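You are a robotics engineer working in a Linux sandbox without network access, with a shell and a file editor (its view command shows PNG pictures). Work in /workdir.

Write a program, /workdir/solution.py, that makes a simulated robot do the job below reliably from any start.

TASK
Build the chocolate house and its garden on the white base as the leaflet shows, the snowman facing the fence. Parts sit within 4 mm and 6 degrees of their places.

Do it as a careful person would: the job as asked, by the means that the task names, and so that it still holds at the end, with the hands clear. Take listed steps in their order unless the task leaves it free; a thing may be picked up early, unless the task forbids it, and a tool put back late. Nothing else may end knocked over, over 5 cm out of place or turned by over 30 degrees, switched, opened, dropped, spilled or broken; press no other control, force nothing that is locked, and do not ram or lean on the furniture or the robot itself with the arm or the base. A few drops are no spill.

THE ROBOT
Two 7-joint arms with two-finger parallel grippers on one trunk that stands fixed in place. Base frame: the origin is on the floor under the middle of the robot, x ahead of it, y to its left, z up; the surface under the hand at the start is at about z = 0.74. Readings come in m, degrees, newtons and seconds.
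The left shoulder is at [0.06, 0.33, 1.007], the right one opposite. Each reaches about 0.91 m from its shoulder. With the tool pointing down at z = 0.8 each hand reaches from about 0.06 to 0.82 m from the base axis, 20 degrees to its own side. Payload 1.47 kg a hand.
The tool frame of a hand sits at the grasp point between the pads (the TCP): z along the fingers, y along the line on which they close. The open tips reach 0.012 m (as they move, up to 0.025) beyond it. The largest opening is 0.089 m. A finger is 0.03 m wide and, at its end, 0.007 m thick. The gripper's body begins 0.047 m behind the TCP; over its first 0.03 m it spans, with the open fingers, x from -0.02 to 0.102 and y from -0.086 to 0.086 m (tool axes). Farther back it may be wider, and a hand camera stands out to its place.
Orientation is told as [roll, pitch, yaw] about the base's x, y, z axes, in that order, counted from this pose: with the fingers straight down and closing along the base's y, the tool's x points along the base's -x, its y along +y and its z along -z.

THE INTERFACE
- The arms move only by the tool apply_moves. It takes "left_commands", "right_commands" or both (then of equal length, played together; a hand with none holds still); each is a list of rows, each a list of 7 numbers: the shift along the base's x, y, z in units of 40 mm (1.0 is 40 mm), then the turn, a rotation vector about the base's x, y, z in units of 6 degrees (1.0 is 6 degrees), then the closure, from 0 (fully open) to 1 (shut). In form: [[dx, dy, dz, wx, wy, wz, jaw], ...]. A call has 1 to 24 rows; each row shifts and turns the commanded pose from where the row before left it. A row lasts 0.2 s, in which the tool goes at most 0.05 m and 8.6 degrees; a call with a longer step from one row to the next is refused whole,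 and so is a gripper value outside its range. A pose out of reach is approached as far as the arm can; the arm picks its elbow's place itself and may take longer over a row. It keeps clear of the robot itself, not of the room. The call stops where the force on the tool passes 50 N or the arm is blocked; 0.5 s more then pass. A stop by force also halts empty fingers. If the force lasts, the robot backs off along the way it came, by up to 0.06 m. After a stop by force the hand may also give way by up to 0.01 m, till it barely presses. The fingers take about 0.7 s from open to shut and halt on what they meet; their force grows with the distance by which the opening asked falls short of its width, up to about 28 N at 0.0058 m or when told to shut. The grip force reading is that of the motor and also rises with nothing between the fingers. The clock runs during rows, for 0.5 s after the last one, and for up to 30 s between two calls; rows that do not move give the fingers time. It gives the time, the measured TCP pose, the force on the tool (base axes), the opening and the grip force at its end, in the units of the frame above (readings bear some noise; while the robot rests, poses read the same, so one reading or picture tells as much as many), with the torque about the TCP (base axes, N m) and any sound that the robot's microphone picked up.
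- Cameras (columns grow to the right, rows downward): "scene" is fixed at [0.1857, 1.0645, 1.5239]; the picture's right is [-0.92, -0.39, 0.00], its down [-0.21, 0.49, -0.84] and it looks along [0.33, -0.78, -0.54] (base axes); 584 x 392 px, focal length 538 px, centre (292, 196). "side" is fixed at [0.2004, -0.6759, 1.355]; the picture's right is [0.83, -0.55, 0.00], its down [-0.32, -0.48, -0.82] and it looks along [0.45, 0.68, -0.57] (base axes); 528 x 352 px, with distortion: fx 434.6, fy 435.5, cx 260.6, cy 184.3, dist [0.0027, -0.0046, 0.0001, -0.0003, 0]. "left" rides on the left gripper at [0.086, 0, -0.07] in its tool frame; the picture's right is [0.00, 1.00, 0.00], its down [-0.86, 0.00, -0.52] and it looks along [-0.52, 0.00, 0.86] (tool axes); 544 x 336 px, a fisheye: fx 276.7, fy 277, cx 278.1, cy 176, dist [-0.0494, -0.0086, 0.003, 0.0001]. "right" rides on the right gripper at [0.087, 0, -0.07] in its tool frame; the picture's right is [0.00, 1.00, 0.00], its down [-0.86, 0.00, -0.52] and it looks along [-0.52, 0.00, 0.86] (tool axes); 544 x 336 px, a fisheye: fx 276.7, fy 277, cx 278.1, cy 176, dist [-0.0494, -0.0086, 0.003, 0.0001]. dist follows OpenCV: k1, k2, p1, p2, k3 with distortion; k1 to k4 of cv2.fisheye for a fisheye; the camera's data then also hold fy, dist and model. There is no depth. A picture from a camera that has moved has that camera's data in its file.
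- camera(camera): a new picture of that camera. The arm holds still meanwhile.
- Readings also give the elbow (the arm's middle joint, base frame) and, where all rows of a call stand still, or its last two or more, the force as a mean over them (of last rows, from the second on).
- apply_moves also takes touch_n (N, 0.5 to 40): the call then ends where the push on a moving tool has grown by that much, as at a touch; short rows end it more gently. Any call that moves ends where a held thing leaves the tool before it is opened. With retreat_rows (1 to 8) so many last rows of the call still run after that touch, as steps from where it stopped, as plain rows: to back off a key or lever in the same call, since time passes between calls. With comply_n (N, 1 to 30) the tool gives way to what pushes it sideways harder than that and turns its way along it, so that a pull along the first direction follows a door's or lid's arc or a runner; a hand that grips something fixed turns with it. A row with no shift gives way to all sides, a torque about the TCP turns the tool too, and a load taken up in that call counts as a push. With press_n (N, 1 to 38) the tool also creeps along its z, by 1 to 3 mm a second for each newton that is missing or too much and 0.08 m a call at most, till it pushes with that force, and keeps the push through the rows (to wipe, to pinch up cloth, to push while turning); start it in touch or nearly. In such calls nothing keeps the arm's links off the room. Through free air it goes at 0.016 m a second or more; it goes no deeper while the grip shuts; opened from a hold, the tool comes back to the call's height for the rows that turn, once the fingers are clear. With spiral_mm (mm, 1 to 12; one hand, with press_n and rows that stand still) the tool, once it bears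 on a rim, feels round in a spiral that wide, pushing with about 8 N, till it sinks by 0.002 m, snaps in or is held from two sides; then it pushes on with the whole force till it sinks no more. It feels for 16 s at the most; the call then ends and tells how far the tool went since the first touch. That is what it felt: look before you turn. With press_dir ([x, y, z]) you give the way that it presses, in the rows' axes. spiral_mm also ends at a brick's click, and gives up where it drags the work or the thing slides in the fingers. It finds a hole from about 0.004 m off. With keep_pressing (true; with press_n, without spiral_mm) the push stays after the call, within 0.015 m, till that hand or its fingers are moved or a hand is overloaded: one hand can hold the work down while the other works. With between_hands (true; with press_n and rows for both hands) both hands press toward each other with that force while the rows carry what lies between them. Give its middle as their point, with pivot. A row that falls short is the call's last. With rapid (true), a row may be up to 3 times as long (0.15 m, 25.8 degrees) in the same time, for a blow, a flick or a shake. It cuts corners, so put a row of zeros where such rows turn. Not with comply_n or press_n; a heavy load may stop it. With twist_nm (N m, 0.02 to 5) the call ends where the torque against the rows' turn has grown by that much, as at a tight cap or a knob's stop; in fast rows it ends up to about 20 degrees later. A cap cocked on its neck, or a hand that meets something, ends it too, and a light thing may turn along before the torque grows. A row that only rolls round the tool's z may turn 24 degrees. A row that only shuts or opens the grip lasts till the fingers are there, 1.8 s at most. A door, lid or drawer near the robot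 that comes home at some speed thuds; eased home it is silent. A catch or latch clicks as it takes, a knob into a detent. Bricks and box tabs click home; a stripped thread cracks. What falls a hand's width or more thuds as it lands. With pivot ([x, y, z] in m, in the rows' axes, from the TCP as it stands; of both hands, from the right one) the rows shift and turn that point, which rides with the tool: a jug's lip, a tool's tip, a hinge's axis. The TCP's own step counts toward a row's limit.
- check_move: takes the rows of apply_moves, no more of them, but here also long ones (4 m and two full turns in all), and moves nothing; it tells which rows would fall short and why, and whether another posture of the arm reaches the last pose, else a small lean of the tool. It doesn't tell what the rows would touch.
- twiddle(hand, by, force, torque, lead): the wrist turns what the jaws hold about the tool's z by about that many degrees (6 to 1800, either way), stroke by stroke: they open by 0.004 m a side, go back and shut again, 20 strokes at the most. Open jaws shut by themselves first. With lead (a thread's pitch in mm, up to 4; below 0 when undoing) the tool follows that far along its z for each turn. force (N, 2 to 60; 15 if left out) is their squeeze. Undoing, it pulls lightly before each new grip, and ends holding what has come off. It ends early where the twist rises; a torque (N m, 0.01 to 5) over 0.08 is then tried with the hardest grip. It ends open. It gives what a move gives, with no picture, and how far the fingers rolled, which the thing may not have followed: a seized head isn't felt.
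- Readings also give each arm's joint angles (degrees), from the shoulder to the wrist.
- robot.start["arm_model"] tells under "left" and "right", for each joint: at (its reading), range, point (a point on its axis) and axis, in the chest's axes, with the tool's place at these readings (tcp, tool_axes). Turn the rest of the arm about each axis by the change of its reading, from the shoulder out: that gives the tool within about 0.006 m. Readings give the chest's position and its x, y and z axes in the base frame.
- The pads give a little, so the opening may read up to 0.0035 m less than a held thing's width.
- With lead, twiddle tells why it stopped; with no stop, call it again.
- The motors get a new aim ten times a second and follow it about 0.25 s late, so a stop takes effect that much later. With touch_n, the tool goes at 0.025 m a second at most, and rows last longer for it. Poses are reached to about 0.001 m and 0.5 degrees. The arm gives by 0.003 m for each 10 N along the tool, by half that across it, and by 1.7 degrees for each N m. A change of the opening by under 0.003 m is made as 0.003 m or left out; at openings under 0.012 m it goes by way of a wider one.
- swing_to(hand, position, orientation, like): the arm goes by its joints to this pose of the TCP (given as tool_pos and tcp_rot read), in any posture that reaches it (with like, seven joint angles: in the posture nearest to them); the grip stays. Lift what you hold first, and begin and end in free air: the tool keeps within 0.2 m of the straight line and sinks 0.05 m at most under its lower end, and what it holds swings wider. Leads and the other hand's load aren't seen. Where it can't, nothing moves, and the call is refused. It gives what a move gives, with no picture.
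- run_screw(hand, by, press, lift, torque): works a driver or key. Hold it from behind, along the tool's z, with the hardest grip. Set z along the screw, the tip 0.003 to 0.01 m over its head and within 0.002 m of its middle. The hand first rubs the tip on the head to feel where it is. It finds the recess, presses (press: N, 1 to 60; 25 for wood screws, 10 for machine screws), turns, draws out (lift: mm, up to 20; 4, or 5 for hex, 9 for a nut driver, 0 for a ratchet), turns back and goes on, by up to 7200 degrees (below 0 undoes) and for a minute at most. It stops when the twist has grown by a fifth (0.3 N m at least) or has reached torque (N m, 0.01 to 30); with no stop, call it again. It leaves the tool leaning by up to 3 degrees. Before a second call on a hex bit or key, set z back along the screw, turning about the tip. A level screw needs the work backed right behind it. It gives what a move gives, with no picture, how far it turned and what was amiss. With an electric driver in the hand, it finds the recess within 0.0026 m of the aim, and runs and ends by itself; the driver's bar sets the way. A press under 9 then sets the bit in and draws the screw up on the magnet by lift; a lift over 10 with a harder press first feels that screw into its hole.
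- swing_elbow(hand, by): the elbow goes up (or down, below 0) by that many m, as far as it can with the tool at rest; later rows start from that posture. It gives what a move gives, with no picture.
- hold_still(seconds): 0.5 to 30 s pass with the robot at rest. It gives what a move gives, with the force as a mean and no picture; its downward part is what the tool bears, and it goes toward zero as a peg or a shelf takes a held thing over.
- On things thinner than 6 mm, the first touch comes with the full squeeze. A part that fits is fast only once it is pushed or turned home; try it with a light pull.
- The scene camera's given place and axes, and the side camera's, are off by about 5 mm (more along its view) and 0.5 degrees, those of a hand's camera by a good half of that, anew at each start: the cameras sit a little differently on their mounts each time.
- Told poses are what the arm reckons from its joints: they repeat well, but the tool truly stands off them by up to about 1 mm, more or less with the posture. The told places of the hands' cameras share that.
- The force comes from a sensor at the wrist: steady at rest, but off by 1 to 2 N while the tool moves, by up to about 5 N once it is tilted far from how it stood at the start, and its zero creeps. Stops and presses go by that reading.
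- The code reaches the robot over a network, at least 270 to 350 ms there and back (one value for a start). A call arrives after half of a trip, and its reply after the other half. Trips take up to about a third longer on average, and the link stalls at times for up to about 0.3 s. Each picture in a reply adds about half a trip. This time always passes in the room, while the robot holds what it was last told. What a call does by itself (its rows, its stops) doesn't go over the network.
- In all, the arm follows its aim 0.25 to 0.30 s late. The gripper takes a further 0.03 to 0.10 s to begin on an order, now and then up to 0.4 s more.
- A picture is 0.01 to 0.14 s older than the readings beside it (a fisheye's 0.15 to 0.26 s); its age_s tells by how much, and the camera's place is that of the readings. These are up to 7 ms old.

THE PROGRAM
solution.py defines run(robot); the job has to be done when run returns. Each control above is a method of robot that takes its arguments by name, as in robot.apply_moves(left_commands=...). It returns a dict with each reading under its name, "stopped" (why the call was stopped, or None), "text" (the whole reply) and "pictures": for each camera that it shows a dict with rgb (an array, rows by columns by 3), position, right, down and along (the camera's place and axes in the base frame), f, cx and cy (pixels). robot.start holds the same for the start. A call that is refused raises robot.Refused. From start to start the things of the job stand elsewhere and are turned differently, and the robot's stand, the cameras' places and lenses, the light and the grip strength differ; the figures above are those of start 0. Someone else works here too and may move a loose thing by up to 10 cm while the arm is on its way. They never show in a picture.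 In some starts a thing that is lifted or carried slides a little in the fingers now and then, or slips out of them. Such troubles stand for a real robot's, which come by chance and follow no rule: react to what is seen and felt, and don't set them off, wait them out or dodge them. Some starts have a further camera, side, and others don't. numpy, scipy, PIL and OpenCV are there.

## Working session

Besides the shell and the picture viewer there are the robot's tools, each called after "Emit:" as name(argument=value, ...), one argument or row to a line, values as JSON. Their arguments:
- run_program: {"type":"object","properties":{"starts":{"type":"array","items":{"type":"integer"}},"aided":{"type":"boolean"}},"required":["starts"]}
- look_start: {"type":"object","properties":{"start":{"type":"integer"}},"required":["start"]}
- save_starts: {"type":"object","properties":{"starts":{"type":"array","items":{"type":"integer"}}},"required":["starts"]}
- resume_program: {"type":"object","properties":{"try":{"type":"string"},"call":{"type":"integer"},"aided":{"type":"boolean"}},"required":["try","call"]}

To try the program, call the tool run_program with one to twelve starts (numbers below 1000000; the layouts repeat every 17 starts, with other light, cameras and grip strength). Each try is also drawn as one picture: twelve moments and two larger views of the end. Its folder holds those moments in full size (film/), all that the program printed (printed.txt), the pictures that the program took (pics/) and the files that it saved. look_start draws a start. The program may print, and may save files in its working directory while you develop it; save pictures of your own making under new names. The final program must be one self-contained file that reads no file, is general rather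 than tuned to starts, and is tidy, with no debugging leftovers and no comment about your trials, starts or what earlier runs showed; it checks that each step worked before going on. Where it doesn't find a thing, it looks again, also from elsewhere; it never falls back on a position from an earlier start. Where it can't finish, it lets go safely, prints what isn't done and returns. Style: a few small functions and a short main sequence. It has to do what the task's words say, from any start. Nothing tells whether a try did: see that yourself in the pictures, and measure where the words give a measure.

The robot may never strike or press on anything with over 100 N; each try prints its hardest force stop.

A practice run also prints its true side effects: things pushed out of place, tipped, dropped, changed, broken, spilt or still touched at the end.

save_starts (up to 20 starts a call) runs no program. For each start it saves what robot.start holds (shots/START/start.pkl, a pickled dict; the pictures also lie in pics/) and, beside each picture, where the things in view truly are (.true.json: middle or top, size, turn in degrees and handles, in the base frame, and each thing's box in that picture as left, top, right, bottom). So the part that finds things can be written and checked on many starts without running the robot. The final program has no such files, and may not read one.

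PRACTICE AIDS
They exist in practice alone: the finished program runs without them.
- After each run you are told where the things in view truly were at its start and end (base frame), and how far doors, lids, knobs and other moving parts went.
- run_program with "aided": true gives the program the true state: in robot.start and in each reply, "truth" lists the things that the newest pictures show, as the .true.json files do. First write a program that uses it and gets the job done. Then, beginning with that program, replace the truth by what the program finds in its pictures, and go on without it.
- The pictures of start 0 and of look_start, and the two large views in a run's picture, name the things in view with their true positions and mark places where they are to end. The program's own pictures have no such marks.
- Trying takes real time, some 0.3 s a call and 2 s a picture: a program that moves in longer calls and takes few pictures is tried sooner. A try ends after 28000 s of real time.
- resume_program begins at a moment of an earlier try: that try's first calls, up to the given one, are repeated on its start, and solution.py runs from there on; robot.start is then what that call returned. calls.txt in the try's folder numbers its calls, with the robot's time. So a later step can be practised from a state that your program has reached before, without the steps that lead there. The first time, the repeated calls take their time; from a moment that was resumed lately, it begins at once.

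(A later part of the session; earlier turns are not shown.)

View /workdir/v/m1.png

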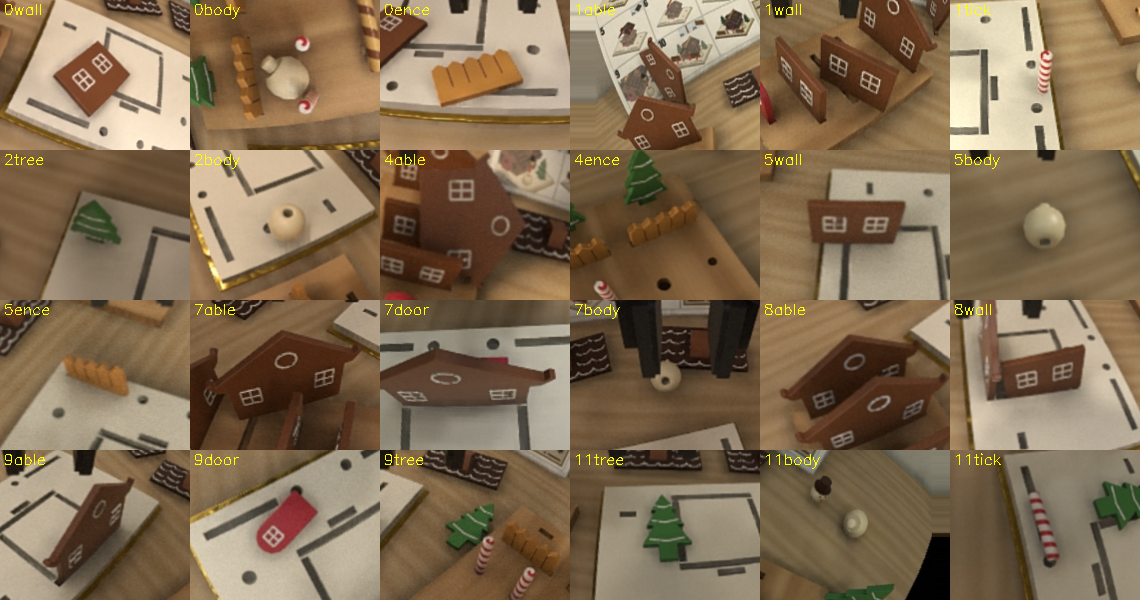

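```bash
cd /workdir; ls; ls dev src; wc -l src/*.py; cat src/a_geometry.py src/b_kit.py
```

```text
__pycache__
dev
pics
runs
shots
solution.py
src
start0
v
dev:
ba.py
ba2.py
build.sh
cam.py
core.py
drop.py
e1.py
e2.py
e3.py
e4.py
e5.py
e6.py
e7.py
ed.py
hook.py
kin.py
lay.py
lib0.py
limit.py
py
show.py
src_013
t_col.py
t_dims.py
t_face.py
t_fall.py
t_find.py
t_hand.py
t_lie.py
t_lie2.py
t_marks.py
t_mem.py
t_p3.py
t_plan.py
t_rack.py
t_search.py
t_slide.py
t_tray.py
t_waf.py
tools.py
v1.py
v2.py
v3.py
v4.py
v5.py
x1.py
x2.py
x3.py
x4.py
x5.py
x6.py
x_quick.py

src:
a_geometry.py
b_kit.py
c_vision.py
d_arm.py
e_parts.py
f_scene.py
g_plan.py
h_job.py
  237 src/a_geometry.py
   61 src/b_kit.py
  323 src/c_vision.py
  228 src/d_arm.py
  118 src/e_parts.py
  181 src/f_scene.py
  143 src/g_plan.py
  234 src/h_job.py
 1525 total
"""Build the chocolate house and its garden, in the order of the leaflet.

Lengths are in mm, angles in degrees and poses are 4 x 4 matrices in the robot's base frame.
"""
import collections
import contextlib
import functools
import itertools

import cv2
import numpy as np
from numpy.linalg import inv, norm
from scipy import ndimage
from scipy.optimize import least_squares
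from scipy.sparse.csgraph import dijkstra
from scipy.spatial import ConvexHull
from scipy.spatial.transform import Rotation


class Trouble(Exception):
    """A step did not work."""


class Lost(Trouble):
    """A thing is not where it was thought to be."""

    def __init__(self, thing):
        super().__init__(f"the {thing.name} is not where it was")
        self.thing = thing


# ---------------------------------------------------------------- poses

def shift(x=0.0, y=0.0, z=0.0):
    pose = np.eye(4)
    pose[:3, 3] = x, y, z
    return pose


def twist(step):
    """The pose given by a shift and a rotation vector."""
    pose = shift(*step[:3])
    pose[:3, :3] = Rotation.from_rotvec(step[3:6], degrees=True).as_matrix()
    return pose


def untwist(pose):
    return np.r_[pose[:3, 3], Rotation.from_matrix(pose[:3, :3]).as_rotvec(degrees=True)]


def turn(axis, angle):
    return twist(angle * np.eye(6)[3 + "xyz".index(axis)])


def carry(pose, points):
    return points @ pose[:3, :3].T + pose[:3, 3]


def unit(vectors):
    return vectors / (norm(vectors, axis=-1, keepdims=True) + 1e-12)


def bearing(vector):
    return np.degrees(np.arctan2(vector[1], vector[0]))


def sine(angle):
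    return np.sin(np.radians(angle))


def gap(start, goal):
    """Shift and turn from one pose to another, in the base's axes."""
    return np.r_[goal[:3, 3] - start[:3, 3], untwist(goal @ inv(start))[3:]]


def stepped(pose, step):
    """The pose shifted, and turned about its own origin, in the base's axes."""
    return shift(*pose[:3, 3]) @ twist(step) @ shift(*-pose[:3, 3]) @ pose


DOWN = turn("y", 180)


# ---------------------------------------------------------------- shapes

class Solid:
    """A convex solid: its bounding planes and points along its edges."""

    def __init__(self, corners, colour=None, spacing=2.5):
        self.corners, self.colour = np.array(corners, float), colour
        hull = ConvexHull(self.corners)
        self.planes = np.unique(hull.equations.round(5), axis=0)
        self.middle = self.corners.mean(0)
        self.radius = norm(self.corners - self.middle, axis=1).max()
        edges = []
        for face, others in enumerate(hull.neighbors):
            for corner, other in enumerate(others):
                first, second = hull.equations[[face, other], :3]
                if face < other and first @ second < 0.9999:
                    a, b = self.corners[np.delete(hull.simplices[face], corner)]
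                    edges += [[p, unit(b - a), first, second, first + second] for p in dots(a, b, spacing)]
        self.edges = np.array(edges)

    def entry(self, origin, rays):
        """How far along each unit ray the solid begins; infinite for a miss."""
        found = np.full(len(rays), np.inf)
        near = norm(np.cross(rays, self.middle - origin), axis=1) < self.radius
        slope = rays[near] @ self.planes[:, :3].T + 1e-12
        length = -(self.planes @ np.r_[origin, 1]) / slope
        enter = np.where(slope < 0, length, -np.inf).max(1)
        leave = np.where(slope > 0, length, np.inf).min(1)
        found[near] = np.where((enter < leave) & (enter > 0), enter, np.inf)
        return found

    def depths(self, points):
        """How far each point lies outside; below zero within."""
        return (points @ self.planes[:, :3].T + self.planes[:, 3]).max(1)

    def distance(self, points, limit=30.0):
        return self.depths(points[norm(points - self.middle, axis=1) < self.radius + limit]).min(initial=limit)


class Shape:
    """Convex solids joined rigidly.

    Marks are edges drawn on a face; they stand in for the outline. A round shape names the axis it is round about."""

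    def __init__(self, solids, marks=None, axis=None):
        self.solids, self.marks, self.axis = solids, marks, axis
        self.telling = np.array([name != axis for name in "xyz"])
        self.edges = np.concatenate([solid.edges for solid in solids])
        self.points, self.corners = self.edges[:, 0], np.concatenate([solid.corners for solid in solids])
        self.middle = (self.points.min(0) + self.points.max(0)) / 2

    def spin(self, rotation):
        """A rotation, made about the shape's middle."""
        return shift(*self.middle) @ rotation @ shift(*-self.middle)


class Thing:
    """A shape at a pose. It moves along with its carrier, if it has one."""

    def __init__(self, name, shape, pose=np.eye(4), carrier=None):
        self.name, self.shape, self.local, self.carrier = name, shape, pose, carrier
        self.upright = True

    @property
    def pose(self):
        return self.local if self.carrier is None else self.carrier.pose @ self.local

    @pose.setter
    def pose(self, pose):
        self.local = pose if self.carrier is None else inv(self.carrier.pose) @ pose

    @property
    def state(self):
        return self.carrier, self.local, self.upright

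    @state.setter
    def state(self, state):
        self.carrier, self.local, self.upright = state

    @property
    def middle(self):
        return carry(self.pose, self.shape.middle)

    def put_on(self, carrier):
        pose = self.pose
        self.carrier = carrier
        self.pose = pose

    def spans(self, doubt):
        """How far it may be off along and about its own axes."""
        moving, turning = ((1, 1, 0), (0, 0, 0.5)) if self.upright else (np.ones(3), np.ones(3))
        return doubt * np.r_[moving, turning * self.shape.telling]

    def at(self, pose):
        return Thing(self.name, self.shape, pose)

    def entry(self, origin, rays):
        local = inv(self.pose)
        origin, rays = carry(local, origin), rays @ local[:3, :3].T
        return np.min([solid.entry(origin, rays) for solid in self.shape.solids], axis=0)

    def distance(self, other):
        """The clearance to another thing, up to 30 mm; below zero where they overlap."""
        found = []
        for a, b in ((self, other), (other, self)):
            points = carry(inv(a.pose) @ b.pose, b.shape.points)
            found += [solid.distance(points) for solid in a.shape.solids]
        return min(found)


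def dots(a, b, spacing):
    count = max(1, round(norm(b - a) / spacing))
    return a + (np.arange(count)[:, None] + 0.5) / count * (b - a)


def box(xs, ys, zs, colour=None, spacing=2.5):
    return Solid(list(itertools.product(xs, ys, zs)), colour, spacing)


def plate(outline, colour, thickness=7.0, x=0.0):
    """A convex outline in x and z, given thickness along y."""
    return Solid([(x + u, y, v) for u, v in outline for y in (-thickness / 2, thickness / 2)], colour)


def mirrored(half):
    return half + [(-u, v) for u, v in half if u]


def turned(profile, colour, sides=20):
    """A convex profile of (radius, z) swept round the z axis."""
    angles = np.arange(sides) * 2 * np.pi / sides
    return Solid([(r * np.cos(a), r * np.sin(a), z) for r, z in profile for a in angles], colour)


def ball(radius, height, colour, top=80):
    angles = np.radians(np.linspace(-80, top, 11))
    return turned([(radius * np.cos(a), height + radius * np.sin(a)) for a in angles], colour)


def rim(corners, z, spacing=3.0):
    """Edge marks round a level polygon; the dark side is to the left of its course."""
    corners = np.array([(x, y, z) for x, y in corners], float)
    up, marks = np.array([0.0, 0.0, 1.0]), []
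    for a, b in zip(corners, np.roll(corners, -1, axis=0)):
        marks += [[p, unit(b - a), up, -up, np.cross(up, unit(b - a))] for p in dots(a, b, spacing)]
    return np.array(marks)


def oblong(x, y, half_x, half_y):
    return [(x - half_x, y - half_y), (x + half_x, y - half_y), (x + half_x, y + half_y), (x - half_x, y + half_y)]


def circle(x, y, radius, sides=16):
    return [(x + radius * np.cos(a), y + radius * np.sin(a)) for a in np.arange(sides) * 2 * np.pi / sides]


# ---------------------------------------------------------------- the kit
# A part's origin is the middle of its foot. The base's origin is the middle of its top, with the fence toward -y.

BOARD, SOCKET = 16.0, 10.0
SLOPE = np.degrees(np.arctan(0.75))


def openings(slots, holes=()):
    """Marks round the slots (middle and half sizes) and the holes (middle and radius) of a board."""
    return np.concatenate([rim(oblong(*slot), 0) for slot in slots] + [rim(circle(*hole), 0) for hole in holes])


SLAB = box((-130, 130), (-90, 90), (-BOARD, 0), "white", 5)
BASE = Shape([SLAB], np.r_[SLAB.edges[SLAB.edges[:, 0, 2] > -0.1], openings(
    [(0, -24.5, 50.35, 3.85), (0, 68.5, 50.35, 3.85), (-46.5, 22, 3.85, 40.85), (46.5, 22, 3.85, 40.85),
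     (0, -34.5, 14.35, 3.85), (-101, 45, 9.35, 3.85), (101, 45, 9.35, 3.85), (-80, -74, 35.35, 3.85),
     (80, -74, 35.35, 3.85)], [(97, -25, 6.45), (-26, -74, 5.45), (26, -74, 5.45)])])
RACK = Shape([box((-68, 68), (-102, 102), (-BOARD, 0), spacing=8)], openings(
    [(0, 84, 50.35, 3.85), (0, 42, 50.35, 3.85), (0, 0, 40.85, 3.85), (0, -42, 40.85, 3.85), (0, -84, 14.35, 3.85)]))
TRAY = Shape([box((-95, 95), (-108, 96), (-BOARD, 0), spacing=8)], openings(
    [(-47, 77, 9.35, 3.85), (47, 77, 9.35, 3.85), (-47, 33, 35.35, 3.85), (47, 33, 35.35, 3.85)],
    [(-72, -19, 5.45), (-26, -19, 5.45), (22, -19, 6.45), (72, -19, 4.3)]))
GABLE = Shape([plate(mirrored([(50, 0), (50, 62.5), (0, 100)]), "brown")]
              + [plate([(side * u, v) for u, v in outline], "brown") for side in (-1, 1) for outline in
                 ([(50, 50), (58.5, 50), (57, 57.3), (50, 62.5)], [(58.5, 50), (65.4, 60), (61.2, 62.9), (57, 57.3)])])
WALL = Shape([plate(mirrored([(40.5, 0), (40.5, 61)]), "brown")])
DOOR = Shape([plate(mirrored([(14, 0)] + circle(0, 42, 14)[:4] + [(0, 56)]), "red")])
ROOF = Shape([box((-34, 34), (-61, 61), (3.7, 10.7), "dark"), plate([(20, 10.7), (0, 31), (-20, 10.7)], "brown", 24)])
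WAFER = Shape([Solid([(x, y, z) for x in (-60, 60) for y, z in circle(0, 6.5, 6.5, 20)], "board")], axis="x")
TREE = Shape([plate(mirrored(half), "green") for half in
              ([(9, 0), (9, 18)], [(25, 18), (12, 42)], [(19, 42), (8, 63)], [(13.5, 63), (0, 88)])])
BODY = Shape([ball(17.7, 23, "cream", 66), turned([(6, 0), (6, 7)], "cream")], axis="z")
HEAD = Shape([ball(12, 18.3, None), turned([(3.5, 0), (3.5, 8)], None), turned([(12.5, 28), (12.5, 30)], "dark"),
              turned([(8, 30), (8, 41)], "dark"),
              Solid([(x, -11, z) for x, z in circle(0, 18.3, 2, 8)] + [(0, -20, 18.3)], None, 1)], axis="z")
STICK = Shape([turned([(5, 0), (5, 60)], "candy")], axis="z")
FENCE = Shape([plate(mirrored([(7, 0), (7, 33), (0, 40)]), "orange", x=x) for x in range(-28, 29, 14)])
BEYOND = Shape([box((-2000, 2000), (-2000, 2000), (-1000, 0), spacing=4000)])


@functools.lru_cache(None)
def hand_shape(opening):
    """The gripper with its camera and wrist, in the tool's frame."""
    half = opening / 2
    tip = fingertip(opening)
    finger = [(half, tip), (half + 7, tip), (half + 32, tip - 59), (half + 26, tip - 68), (half, tip - 45)]
    knuckle = [(half + 32, tip - 59), (60 + 0.31 * opening, -42 - 0.28 * opening), (62, -85), (20, -80)]
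    solids = [Solid([(x, side * y, z) for x in (-width, width) for y, z in outline], spacing=4)
              for side in (-1, 1) for outline, width in ((finger, 15.5), (knuckle, 9))]
    body = [(x, y, z) for xs, half_y, z in (((-22, 30), 42, -47), ((-34, 38), 52, -62), ((-45, 45), 52, -270))
            for x in xs for y in (-half_y, half_y)]
    camera = [(x, y, z) for x, z in ((74, -78), (90, -58), (112, -80), (45, -140), (35, -125)) for y in (-15, 15)]
    return Shape(solids + [Solid(body, spacing=6), Solid(camera, spacing=5),
                           box((-64, -34), (-20, 20), (-125, -78), spacing=5)])


def fingertip(opening):
    """How far the tips reach beyond the TCP; the fingers ride on a parallelogram."""
    return np.sqrt(55 ** 2 - (opening / 2 - 9) ** 2) - 29.9
```

```bash
cd /workdir; cat src/c_vision.py src/d_arm.py
```

```text
# ---------------------------------------------------------------- seeing

CELL = 4.0
GRID = np.ogrid[280:860:CELL, -560:561:CELL, -2:115:CELL]
WORKSPACE = np.stack(np.broadcast_arrays(*map(np.float32, GRID)), axis=-1)

# Brightness, redness and blueness on a log scale against the table's wood, with their spread.
TONES = {"wood": ((0, 0, 0), (0.35, 0.05, 0.06)), "board": ((-0.15, 0.1, -0.1), (0.35, 0.05, 0.06)),
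         "white": ((0.5, -0.14, 0.2), (0.35, 0.04, 0.05)), "cream": ((0.3, -0.09, 0.08), (0.3, 0.035, 0.05)),
         "brown": ((-0.7, 0.25, -0.08), (0.3, 0.08, 0.09)), "dark": ((-1.1, 0.12, 0.1), (0.33, 0.09, 0.08)),
         "red": ((-0.4, 0.65, 0.2), (0.4, 0.2, 0.12)), "green": ((-0.6, -0.5, -0.32), (0.4, 0.17, 0.14)),
         "orange": ((-0.35, 0.28, -0.42), (0.35, 0.12, 0.11)), "candy": ((0.05, 0.15, 0.2), (0.35, 0.14, 0.08))}


def sample(image, pixels):
    pixels = pixels.astype(np.float32)
    return cv2.remap(image, pixels[..., 0], pixels[..., 1], cv2.INTER_CUBIC, borderMode=cv2.BORDER_REPLICATE)


def halved(image):
    """Every other pixel of every other row, in one line."""
    return image[:-1:2, :-1:2].reshape(-1, *image.shape[2:])


def told_camera(picture):
    pose = shift(*1000 * np.array(picture["position"]))
    pose[:3, :3] = Rotation.from_matrix(np.array([picture[k] for k in ("right", "down", "along")]).T).as_matrix()
    return pose


class View:
    """A picture from a hand's fisheye camera, with that hand in the way."""

    def __init__(self, picture, camera, hand):
        self.rgb = np.asarray(picture["rgb"], np.float32)
        self.focal = np.array([picture["f"], picture.get("fy", picture["f"])])
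        self.centre = np.array([picture["cx"], picture["cy"]])
        self.lens = np.r_[np.array(picture["dist"])[3::-1], 1.0]
        self.camera, self.hand = camera, hand
        lit = (cv2.blur(self.rgb.max(2), (3, 3)) > 9).astype(np.uint8)
        self.field = cv2.erode(cv2.fillConvexPoly(0 * lit, cv2.convexHull(cv2.findNonZero(lit)), 1),
                               np.ones((9, 9), np.uint8), borderValue=0)
        self.clear = self.without(self.field, [Thing("fingers", Shape(hand.shape.solids[:4]), hand.pose)])
        self.likeness = self.cells = None

    def pixels(self, points):
        local = (points - self.camera[:3, 3]) @ self.camera[:3, :3]
        angle = np.minimum(np.arctan2(norm(local[..., :2], axis=-1), local[..., 2]), 1.5)
        return unit(local[..., :2]) * (angle * np.polyval(self.lens, angle ** 2))[..., None] * self.focal + self.centre

    def without(self, mask, things):
        """A mask of the picture with some things cut out."""
        mask = mask.copy()
        for thing in things:
            for solid in thing.shape.solids:
                cv2.fillConvexPoly(mask, cv2.convexHull(np.int32(self.pixels(carry(thing.pose, solid.edges[:, 0])))), 0)
        return mask

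    @staticmethod
    def shows(pixels, mask):
        column, row = np.clip(pixels.round().astype(int), 0, np.array(mask.shape[::-1]) - 1).T
        return mask[row, column].T > 0

    def colours(self, points, others):
        """The colour at each point; nan where the point is hidden."""
        pixels, sight = self.pixels(points), points - self.camera[:3, 3]
        seen = self.shows(pixels, self.clear)
        for other in others:
            seen &= other.entry(self.camera[:3, 3], unit(sight)) > norm(sight, axis=1) - 1
        return np.where(seen[:, None], sample(self.rgb, pixels[None])[0].clip(0), np.nan)

    def tones(self, table):
        """For each colour of the kit, how much each pixel looks like it, taking the table's wood as the measure."""
        if self.likeness is None:
            level = np.log(halved(cv2.GaussianBlur(self.rgb, (0, 0), 0.8)) + 8)
            tone = np.c_[level.mean(1), level[:, 0] - level[:, 1], level[:, 2] - level[:, 1]]
            wood = self.workspace(table)[:, :, 0]
            tone -= np.median(tone[wood[halved(self.clear)[wood] > 0]], axis=0)
            near = {name: np.exp(-0.5 * (((tone - mean) / spread) ** 2).sum(1)) for name, (mean, spread) in TONES.items()}
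            total = sum(near.values()) + 0.003
            self.likeness = {name: np.float16(value / total) for name, value in near.items()}
        return self.likeness

    def workspace(self, table):
        """For each cell of the space over the table, the number of its pixel in the halved picture."""
        if self.cells is None:
            size = np.array(self.field.shape[::-1]) // 2
            self.cells = np.array([np.uint16(np.rint(self.pixels(sheet + (0, 0, table)) / 2).clip(0, size - 1) @ (1, size[0]))
                                   for sheet in WORKSPACE])
        return self.cells

    def outline(self, thing, others):
        """The points of a thing's outline that the picture should show, with the direction out of the thing."""
        eye = self.camera[:3, 3]
        edges = thing.shape.edges if thing.shape.marks is None else thing.shape.marks
        points = carry(thing.pose, edges[:, 0])
        tangent, first, second, outward = np.moveaxis(edges[:, 1:] @ thing.pose[:3, :3].T, 1, 0)
        sight = points - eye
        normal = unit(np.cross(tangent, sight))
        normal *= np.sign((normal * outward).sum(1))[:, None]
        keep = ((first * sight).sum(1) * (second * sight).sum(1) < 0) & self.shows(self.pixels(points), self.field)
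        keep &= norm(np.cross(tangent, unit(sight)), axis=1) > 0.25
        points, normal, sight = points[keep], normal[keep], sight[keep]
        depth = norm(sight, axis=1)
        inner, outer = (unit(unit(sight) + side * 1.5 / self.focal[0] * normal) for side in (-1, 1))
        seen = np.ones(len(points), bool)
        if thing.shape.marks is None:
            seen = np.isinf(thing.entry(eye, outer))
        for other in [self.hand] + others:
            if other is not thing:
                seen &= (other.entry(eye, inner) > depth - 1) & (other.entry(eye, outer) > depth - 1)
        return points[seen], normal[seen]


class Trace:
    """The strength of edges found across the outline of a thing in one view."""
    STEP = 0.25

    def __init__(self, view, thing, others, reach):
        self.view = view
        self.points, normal = view.outline(thing, others)
        self.start = view.pixels(self.points)
        along = unit(view.pixels(self.points + 0.1 * unit(np.cross(normal, self.points - view.camera[:3, 3])))
                     - self.start)
        self.across = along[:, ::-1] * (1, -1)
        self.across *= np.sign(((view.pixels(self.points + 0.1 * normal) - self.start) * self.across).sum(1))[:, None]
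        self.offsets = np.arange(-reach - 2, reach + 2.01, self.STEP)
        self.strength = np.zeros((len(self.points), len(self.offsets)))
        if len(self.points):
            line = self.start[:, None] + self.offsets[:, None] * self.across[:, None]
            profile = sum(sample(view.rgb, line + k * along[:, None]) for k in (-1, 0, 1)) / 3
            slope = ndimage.gaussian_filter1d(profile, 2.5, axis=1, order=1) / self.STEP
            strength = norm(slope, axis=2) if thing.shape.marks is None else np.maximum(-slope.sum(2) / 1.73, 0)
            self.strength = strength / (norm(profile, axis=2).mean(1, keepdims=True) + 60)

    def moved(self, change):
        """How many pixels each point goes across its edge when the things are moved."""
        return ((self.view.pixels(carry(change, self.points)) - self.start) * self.across).sum(1)

    def nearest(self, expected):
        """The offset of the clear edge closest to the expected one; nan where there is none."""
        before, here, after = self.strength[:, :-2], self.strength[:, 1:-1], self.strength[:, 2:]
        peak = (here > before) & (here >= after) & (here > 0.018)
        peak &= here > 0.45 * ndimage.maximum_filter1d(here, 13, axis=1)
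        place = self.offsets[1:-1] + self.STEP * 0.5 * (before - after) / np.minimum(before - 2 * here + after, -1e-9)
        miss = np.where(peak, abs(place - expected[:, None]), np.inf)
        return np.where(peak.any(1), place[np.arange(len(place)), miss.argmin(1)], np.nan)


def best_trial(traces, slopes, spans):
    """The step that lays the outline on the most edges, sought on ever finer grids."""
    count = int(min(15, 7000 ** (1 / len(spans)))) | 1
    grid = np.array(list(itertools.product(np.linspace(-1, 1, count), repeat=len(spans))))
    rows = np.arange(0, len(slopes), 1 + len(slopes) // 400)
    strength, slopes = np.concatenate([trace.strength for trace in traces])[rows], slopes[rows]
    best = np.zeros(len(spans))
    for zoom in (1.0, 0.3):
        blur = max(1.0, zoom * np.median(norm(slopes * spans, axis=1)) / count / Trace.STEP)
        score = ndimage.gaussian_filter1d(strength / (strength + 0.04), blur, axis=1)
        score -= score.mean(1, keepdims=True)
        trials = best + zoom * spans * grid
        best = trials[sum(np.interp(trials @ slope, traces[0].offsets, row, 0, 0) for slope, row in zip(slopes, score)).argmax()]
    return best


def fit(thing, views, others, spans, traced=None):
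    """Move a thing so that its outline, or that of what it carries, lies on the pictures' edges.

    spans holds how far it may be off along and about its own axes. Returns the share of the outline that is met."""
    spans = np.array(spans, float)
    free = np.flatnonzero(spans)
    total, share = np.zeros(len(free)), 0.0

    def change(step):
        return thing.pose @ twist(step @ np.eye(6)[free]) @ inv(thing.pose)

    for stage in range(3):
        traces = [Trace(view, part, others, 3 if stage else 16) for view in views for part in traced or [thing]]
        slopes = np.array([np.concatenate([trace.moved(change(0.01 * axis)) for trace in traces]) / 0.01
                           for axis in np.eye(len(free))]).T
        if len(slopes) < 12:
            return 0.0
        step = np.r_[np.zeros(len(free)) if stage else best_trial(traces, slopes, spans[free]), 0.0]
        slopes = np.c_[slopes, np.ones(len(slopes))]
        ends = np.cumsum([len(trace.points) for trace in traces])[:-1]
        prior = np.diag(np.r_[1 / spans[free] ** 2, 10.0])
        for scale in (1.5, 1.0, 0.7, 0.5, 0.5):
            expected = slopes @ step
            found = np.concatenate([t.nearest(e) for t, e in zip(traces, np.split(expected, ends))])
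            miss = np.nan_to_num(found - expected, nan=99.0)
            weighted = slopes.T / (1 + (miss / scale) ** 2) ** 2
            step += np.linalg.solve(weighted @ slopes + prior, weighted @ miss - prior @ (step + np.r_[total, 0]))
        thing.pose, total, share = change(step[:-1]) @ thing.pose, total + step[:-1], np.mean(abs(miss) < 0.8)
    return share


def colour_probes(thing, traced):
    """For each colour, points in a thing's frame that should show it, and points that lie just beside it."""
    random, probes = np.random.default_rng(0), {}
    for part in traced:
        for solid in filter(lambda solid: solid.colour, part.shape.solids):
            margin = (14, 14, 0) if part.upright else 14
            points = random.uniform(solid.corners.min(0) - margin, solid.corners.max(0) + margin, (6000, 3))
            points = points[(points[:, 2] > SOCKET) | (part is thing)]
            outside = np.min([other.depths(points) for other in part.shape.solids if other.colour == solid.colour], axis=0)
            for group, chosen in zip(probes.setdefault(solid.colour, ([], [])), (solid.depths(points) < -0.5, outside > 6)):
                group.extend(carry(inv(thing.pose) @ part.pose, points[chosen][:int(min(solid.radius, 70))]))
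    return {colour: [np.float32(group) for group in groups] for colour, groups in probes.items()}


def colour_volume(colour, views, known, table):
    """How much each cell of the workspace shows a colour, going by the pixels that no known thing explains."""
    total, weight = 0.0, 0.3
    for view in views:
        pixel, eye = view.workspace(table), view.camera[:3, 3] - (0, 0, table)
        nearness = 380 ** 2 / sum(np.float32(line - at) ** 2 for line, at in zip(GRID, eye)).clip(200 ** 2)
        counts = halved(view.without(view.clear, known))[pixel] * nearness * np.sqrt(nearness)
        total, weight = total + counts * np.float32(view.tones(table)[colour])[pixel], weight + counts
    return total / weight


def likely_poses(thing, traced, views, known, table, count=5):
    """The poses anywhere on the table at which the colours match best, each with its score."""
    random, probes = np.random.default_rng(0), colour_probes(thing, traced)
    volumes = {colour: colour_volume(colour, views, known, table) for colour in probes}
    main = max(probes, key=lambda colour: len(probes[colour][0]))
    middle, corner = probes[main][0].mean(0), WORKSPACE[0, 0, 0] + (0, 0, table)
    turning, shifting = np.array([(0, 0, 1), (1, 1, 0)] if thing.upright else [(1, 1, 1)] * 2)

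    def scores(turns, places):
        def shown(colour, points):
            cells = np.rint((places[:, None] - corner + (points - middle) @ turns.as_matrix().transpose(0, 2, 1)) / CELL)
            index = np.ravel_multi_index(np.moveaxis(cells.astype(int), -1, 0), WORKSPACE.shape[:3], mode="clip")
            return (volumes[colour].ravel()[index] * (cells[..., 2] >= 0)).mean(1)
        return np.prod([(shown(colour, inside) - 0.8 * shown(colour, beside)).clip(0) + 0.02
                        for colour, (inside, beside) in probes.items()], axis=0) ** (1 / len(probes))

    def climb(spin, place):
        for spread in (14, 10, 7, 5, 3, 2):
            steps = spread * random.normal(size=(100, 6)) * (np.arange(100) > 0)[:, None]
            turns, places = Rotation.from_rotvec(2 * steps[:, 3:] * turning, True) * spin, place + steps[:, :3] * shifting
            found = scores(turns, places)
            spin, place = turns[found.argmax()], places[found.argmax()]
        return shift(*place) @ twist(np.r_[0, 0, 0, spin.as_rotvec(True)]) @ shift(*-middle), found.max()

    chance = np.float64(volumes[main].ravel()) ** 3 + 1e-12
    anchors = WORKSPACE.reshape(-1, 3)[random.choice(chance.size, 12000, p=chance / chance.sum())] + (0, 0, table)
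    turns = Rotation.from_quat(random.normal(size=(len(anchors), 4)) * np.r_[turning, 1])
    places = anchors - turns.apply(random.choice(probes[main][0], len(anchors)) - middle)
    places[:, shifting == 0] = thing.pose[2, 3] + middle[2]
    rough = np.concatenate([scores(turns[first:first + 500], places[first:first + 500]) for first in range(0, len(places), 500)])
    seeds = spread_out(places, rough, 40, 4)
    found = [climb(turns[seed], places[seed]) for seed in seeds]
    return [found[index] for index in spread_out(np.array([carry(pose, middle) for pose, _ in found]),
                                                 np.array([score for _, score in found]), count, 1)]


def spread_out(places, scores, count, crowd):
    """The numbers of the places that score best, with no more than a crowd of them close together."""
    chosen = []
    for index in np.argsort(-scores):
        if len(chosen) < count and (norm(places[chosen] - places[index], axis=1) < 30).sum() < crowd:
            chosen.append(index)
    return chosen


def face_icing(thing, views, others, icing, flip, across):
    """Flip a model, or leave it, so that its lines of icing lie on the white in the pictures."""
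    def brightness(pose):
        colours = np.concatenate([view.colours(carry(pose, icing), others) for view in views]).mean(1)
        return np.nansum(colours) / (np.isfinite(colours).sum() + 1)

    thing.pose = max(thing.pose, thing.pose @ flip, key=lambda pose: max(brightness(pose @ slip) for slip in across))
    return True


def face_roof(roof, views, others):
    """The scallops on a roof bulge toward its eave."""
    scallops = np.array([(x + 6 * abs(np.sin(np.pi * y / 19.5)) ** 0.7, y, 11)
                         for x in (-27, -9.6, 7.8, 25.2) for y in np.r_[-58:-19:1.5, 20:59:1.5]])
    return face_icing(roof, views, others, scallops, turn("z", 180), [shift(x) for x in np.arange(-3, 3.1, 0.5)])


def face_wall(wall, views, others):
    """The windows of a side wall lie above its middle."""
    bars = np.array([(x, y, z) for x in np.r_[-27:-8, 9:28] for y in (-4, 4) for z in (22, 33, 44)])
    slips = [shift(0, 0, z) for z in (-0.7, 0, 0.7)]
    return wall.upright or face_icing(wall, views, others, bars, WALL.spin(turn("y", 180)), slips)


def face_wafer(wafer, views, others):
    """Slide a wafer's model along to where the first view shows its six stripes."""
    along = np.arange(-180, 181)
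    toward = unit((carry(inv(wafer.pose), views[0].camera[:3, 3]) - WAFER.middle) * (0, 1, 1))
    line = carry(wafer.pose, np.outer(along, (1, 0, 0)) + WAFER.middle + 6.5 * toward)
    level = np.log(views[0].colours(line, [])[:, 1] + 8)
    dark = np.nan_to_num(np.minimum(np.roll(level, 9), np.roll(level, -9)) - level).clip(0, 0.3) / 0.3
    striped = np.mean([np.roll(ndimage.gaussian_filter1d(dark, 2), x) for x in range(-49, 47, 19)], axis=0)
    if striped.max() > max(0.5, striped[abs(along) < 5].max() + 0.08):
        wafer.pose = wafer.pose @ shift(along[striped.argmax()])
    return striped.max() > 0.4


def face_head(head, views, others):
    """Turn the head's model so that its nose lies on the orange in the pictures, or else points away unseen."""
    if not head.upright:
        return False
    yaws = np.arange(360)
    strip = np.array([(x, -y, 18.3) for x in (0, -4, 4) for y in np.arange(13, 18.1)])
    points = np.concatenate([carry(head.pose @ turn("z", yaw), strip) for yaw in yaws])
    hiding = [Thing("skull", Shape(HEAD.solids[:-1]), head.pose)] + [other for other in others if other is not head]
    score = 0.0
    for view in views:
        level = np.log(view.colours(points, hiding) + 8).reshape(len(yaws), 3, -1, 3)
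        orange = level[..., 0] - level[..., 2]
        score += np.nan_to_num(orange[:, 0] - np.fmax(orange[:, 1], orange[:, 2])).mean(1)
    score = ndimage.gaussian_filter1d(score, 2, mode="wrap")
    seen = score.max() > 0.2
    behind = bearing(carry(inv(head.pose), np.mean([view.camera[:3, 3] for view in views], axis=0))) - 90
    head.pose = head.pose @ turn("z", yaws[score.argmax()] if seen else behind)
    return seen


# ---------------------------------------------------------------- the arms

FULL_OPENING = 88.9
CLEAR_HEIGHT, TRAVEL_HEIGHT = 900.0, 1000.0


class Chain:
    """An arm's kinematics, for postures with the elbow up."""

    def __init__(self, start, side):
        model, chest = start["arm_model"][side], np.array(start["chest axes"])
        origin = 1000 * np.array(start["chest position"])
        self.at, self.limits = np.array(model["at"]), np.array(model["range"])
        self.points = 1000 * np.array(model["point"]) @ chest + origin
        self.axes = unit(np.array(model["axis"]) @ chest)
        self.tool = shift(*1000 * np.array(model["tcp"]) @ chest + origin)
        self.tool[:3, :3] = Rotation.from_matrix((np.array(model["tool_axes"]) @ chest).T).as_matrix()
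        self.shoulder = self.points[0]

    def forward(self, joints):
        """The tool's pose and each joint's point and axis, for a stack of postures."""
        pose, points, axes = np.tile(np.eye(4), (len(joints), 1, 1)), [], []
        for point, axis, angles in zip(self.points, self.axes, (joints - self.at).T):
            points.append(pose[:, :3] @ np.r_[point, 1])
            axes.append(pose[:, :3, :3] @ axis)
            link = np.tile(np.eye(4), (len(joints), 1, 1))
            link[:, :3, :3] = Rotation.from_rotvec(angles[:, None] * axis, degrees=True).as_matrix()
            link[:, :3, 3] = point - link[:, :3, :3] @ point
            pose = pose @ link
        return pose @ self.tool, np.stack(points, 1), np.stack(axes, 1)

    def solve(self, goals):
        """Joint angles for a stack of tool poses, and the strain of each: 0 at ease, 1 or more out of reach."""
        goals = np.array(goals)
        wrist = goals[:, :3, 3] - 200 * goals[:, :3, 2] - self.shoulder
        joints = np.tile([0.0, 10, 0, 95, 0, 70, 0], (len(goals), 1))
        joints[:, 0] = np.degrees(np.arctan2(wrist[:, 1], wrist[:, 0])) * np.sign(self.axes[0, 2])
        for step in range(30):
            pose, points, axes = self.forward(joints)
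            spin = Rotation.from_matrix(goals[:, :3, :3] @ pose[:, :3, :3].transpose(0, 2, 1)).as_rotvec()
            error = np.c_[goals[:, :3, 3] - pose[:, :3, 3], 250 * spin]
            slopes = np.concatenate([np.cross(axes, pose[:, None, :3, 3] - points), 250 * axes], axis=2)
            slopes[:, slice(0, 6) if step < 3 else 2] = 0
            change = np.linalg.solve(slopes @ slopes.transpose(0, 2, 1) + 300 * np.eye(7), slopes @ error[..., None])
            joints += np.degrees(change[..., 0]).clip(-(60 if step < 3 else 20), 60 if step < 3 else 20)
        joints = (joints + 180) % 360 - 180
        room = np.minimum(joints - self.limits[:, 0], self.limits[:, 1] - joints).min(1)
        stretch = norm(points[:, 5] - self.shoulder, axis=1)
        trunk = np.clip(points[:, 5], *np.sort([self.shoulder * (1, 0, 1), self.shoulder * (1, -1, 1)], axis=0))
        strain = np.max([(stretch - 570) / 78, (330 - stretch) / 70, (25 - room) / 20, (40 - abs(joints[:, 5])) / 25,
                         (280 - norm(points[:, 5] - trunk, axis=1)) / 70, norm(error, axis=1) - 1], axis=0)
        return joints, strain.clip(0)


class Arm:
    """One arm with its gripper and camera."""

    def __init__(self, robot, side):
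        self.robot, self.side, self.chain = robot, side, Chain(robot.start, side)
        self.sign = 1 if side == "left" else -1
        self.bias, self.part, self.hold = np.zeros(6), None, None
        self.read(robot.start)
        self.opening = min(self.width, FULL_OPENING)
        mount = inv(self.pose) @ told_camera(robot.start["pictures"][side])
        self.told_mount = self.mount = (shift(mount[0, 3], 0, mount[2, 3]) @ turn("y", np.degrees(np.arcsin(mount[0, 2])))
                                        @ turn("z", 90))

    def read(self, reply):
        self.reading = shift(*1000 * np.array(reply[self.side + "_tool_pos"]))
        self.reading[:3, :3] = Rotation.from_euler("xyz", reply[self.side + "_tcp_rot"], degrees=True).as_matrix()
        self.pose = stepped(self.reading @ DOWN, self.bias)
        self.width = 1000 * reply[self.side + "_gripper_width"]
        if self.part and "left the tool" in (reply["stopped"] or ""):
            raise Lost(self.release())
        return reply["stopped"]

    def release(self):
        """Let go of the part, and return it."""
        part, self.part = self.part, None
        part.put_on(None)
        self.draw_back(self.hold.release)
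        return part

    def draw_back(self, opening):
        self.grip(opening)
        self.line(self.pose @ shift(0, 0, -45), stride=10)

    def play(self, steps, **options):
        """Play shifts and turns; return why the robot stopped early, if it did."""
        jaw = float(np.clip(1 - self.opening / FULL_OPENING, 0, 1))
        rows = [[*map(float, np.array(step) / (40, 40, 40, 6, 6, 6)), jaw] for step in steps]
        for first in range(0, len(rows), 24):
            reply = self.robot.apply_moves(**{self.side + "_commands": rows[first:first + 24]}, **options)
            if self.read(reply):
                return reply["stopped"]
        return None

    def line(self, *goals, stride=40.0, **options):
        """Go straight from pose to pose, by stride mm a row at most, and settle."""
        steps = []
        for start, goal in zip((self.pose, *goals), goals):
            step = gap(start, goal)
            count = int(max(norm(step[:3]) / stride, norm(step[3:]) / 7)) + 1
            steps += [step / count] * count + [np.zeros(6)]
        return self.play(steps + [np.zeros(6)], **options)

    def nudge(self, goal):
        """Make a small correction as part of a larger move, since the arm ignores steps that are too fine."""
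        askew = norm(gap(self.pose, goal)[5]) > 0.18 or norm(gap(self.pose, goal)[3:]) > 0.7
        self.line(stepped(goal, [0, 0, 4, 0, 0, 1.5 * askew]), goal, touch_n=7)

    def grip(self, opening):
        self.opening = opening
        self.play([np.zeros(6)])

    def grips(self, width):
        """Whether the fingers bear on something that wide, once they have come to rest."""
        for _ in range(4):
            before = self.width
            self.read(self.robot.hold_still(seconds=0.5))
            if abs(self.width - before) < 0.3:
                break
        return abs(self.width - width) < 3

    def reaches(self, poses):
        return self.chain.solve(poses)[1] < 1

    def aloft(self, pose):
        """The nearest pose at travelling height that is easy to reach."""
        inward = unit((self.chain.shoulder - pose[:3, 3]) * (1, 1, 0))
        poses = [shift(*back * inward) @ raised(pose, TRAVEL_HEIGHT) for back in range(0, 161, 20)]
        return poses[(self.chain.solve(poses)[1] + 0.05 * np.arange(len(poses))).argmin()]

    def swing(self, goal):
        """Go by the joints, with the elbow up; False if the robot finds no way."""
        turned_by = Rotation.from_matrix((goal @ DOWN)[:3, :3]).as_euler("xyz", degrees=True)
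        try:
            self.read(self.robot.swing_to(hand=self.side, position=(goal[:3, 3] / 1000).tolist(),
                                          orientation=turned_by.tolist(), like=self.chain.solve([goal])[0][0].tolist()))
        except self.robot.Refused:
            return False
        return True

    def cross(self, goal, splits=3):
        """Swing to a pose at travelling height, in shorter legs where one would dip or is refused."""
        way = self.chain.forward(np.linspace(*self.chain.solve([self.pose, goal])[0], 9))[0]
        if (way[:, 2, 3].min() > TRAVEL_HEIGHT - 35 or not splits) and self.swing(goal):
            return
        if not splits:
            raise Trouble(f"the {self.side} arm finds no way")
        self.cross(self.aloft(way[4]), splits - 1)
        self.cross(goal, splits - 1)

    def travel(self, goal):
        """Go straight up, across at travelling height and straight down to a pose in free air."""
        if self.pose[2, 3] < TRAVEL_HEIGHT - 10:
            self.line(raised(self.pose, CLEAR_HEIGHT), self.aloft(self.pose))
        self.cross(self.aloft(goal))
        stopped = self.line(raised(goal, CLEAR_HEIGHT), goal) if norm(gap(self.pose, goal)) > 3 else None
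        if norm(gap(self.pose, goal)) > 6:
            raise Trouble(f"the {self.side} arm fell short: {stopped}")

    def park(self):
        pose = tool_pose((280, 500 * self.sign, 1060), 0)
        if norm(gap(self.pose, pose)) > 10:
            self.travel(pose)

    def look(self):
        """Take a picture. Its camera's place tells the tool's pose more finely than the readings do."""
        picture = self.robot.camera(camera=self.side)["pictures"][self.side]
        self.pose = told_camera(picture) @ inv(self.told_mount)
        self.bias = gap(self.reading @ DOWN, self.pose)
        return View(picture, self.pose @ self.mount, Thing("hand", hand_shape(round(self.width)), self.pose))


def raised(pose, height):
    return shift(0, 0, max(0, height - pose[2, 3])) @ pose


def tool_pose(place, yaw, lean=0.0):
    """The tool at a place with its camera toward yaw, leaning toward the camera's side."""
    return shift(*place) @ turn("z", yaw) @ turn("y", lean) @ turn("x", 180)


def feel_height(arm, base):
    """The height of the base's top, by a light touch."""
    outward = unit((base.pose[:3, 3] - arm.chain.shoulder) * (1, 1, 0))
    tool = tool_pose(base.pose[:3, 3] - 40 * outward + (0, 0, fingertip(arm.opening)), bearing(outward) - 45 * arm.sign)
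    arm.travel(shift(0, 0, 15) @ tool)
    for _ in range(6):
        before = arm.pose[2, 3]
        touched = arm.line(shift(0, 0, -15) @ tool, stride=0.7, touch_n=4)
        if touched and before - arm.pose[2, 3] < 1:
            return before - fingertip(arm.width)
    raise Trouble("the base can't be felt")


def calibrate(arm, base):
    """Find how the camera truly sits on the hand, from looks at the base from all round. Returns those looks."""
    outward = (base.pose[:3, 3] - arm.chain.shoulder) * (1, 1, 0)
    above = base.pose[:3, 3] + (0, 0, 130) - unit(outward) * max(0, norm(outward) - 620)
    poses = [tool_pose(above, bearing(outward) + yaw) for yaw in (-135, -45, 45, 135)]
    poses += [tool_pose(above + (0, 0, 10) - 70 * unit(outward), bearing(outward) + yaw, lean)
              for yaw, lean in ((150, 12), (0, -35))]
    looks = []
    for pose in itertools.compress(poses, arm.reaches(poses)):
        arm.travel(pose)
        view, seen = arm.look(), base.at(base.pose)
        fit(seen, [view], [], (14, 14, 8, 0, 0, 3))
        if fit(seen, [view], [], (2, 2, 2, 1, 1, 1)) > 0.6:
            points = view.outline(seen, [])[0][::3]
            looks.append((view, carry(inv(seen.pose), points), view.pixels(points)))
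    if len(looks) < 4:
        raise Trouble(f"the {arm.side} camera doesn't see the base well")

    def misses(guess):
        for view, _, _ in looks:
            view.camera = view.hand.pose @ arm.mount @ twist(guess[:6])
        pose = base.pose @ shift(*guess[6:8]) @ turn("z", guess[8])
        return np.concatenate([(view.pixels(carry(pose, points)) - pixels).ravel() for view, points, pixels in looks]
                              + [guess[:6] * (0.3, 0.3, 0.3, 3, 3, 3)])

    best = least_squares(misses, np.zeros(9), loss="soft_l1", f_scale=0.7).x
    arm.mount = arm.mount @ twist(best[:6])
    base.pose = base.pose @ shift(*best[6:8]) @ turn("z", best[8])
    return [view for view, _, _ in looks]
```

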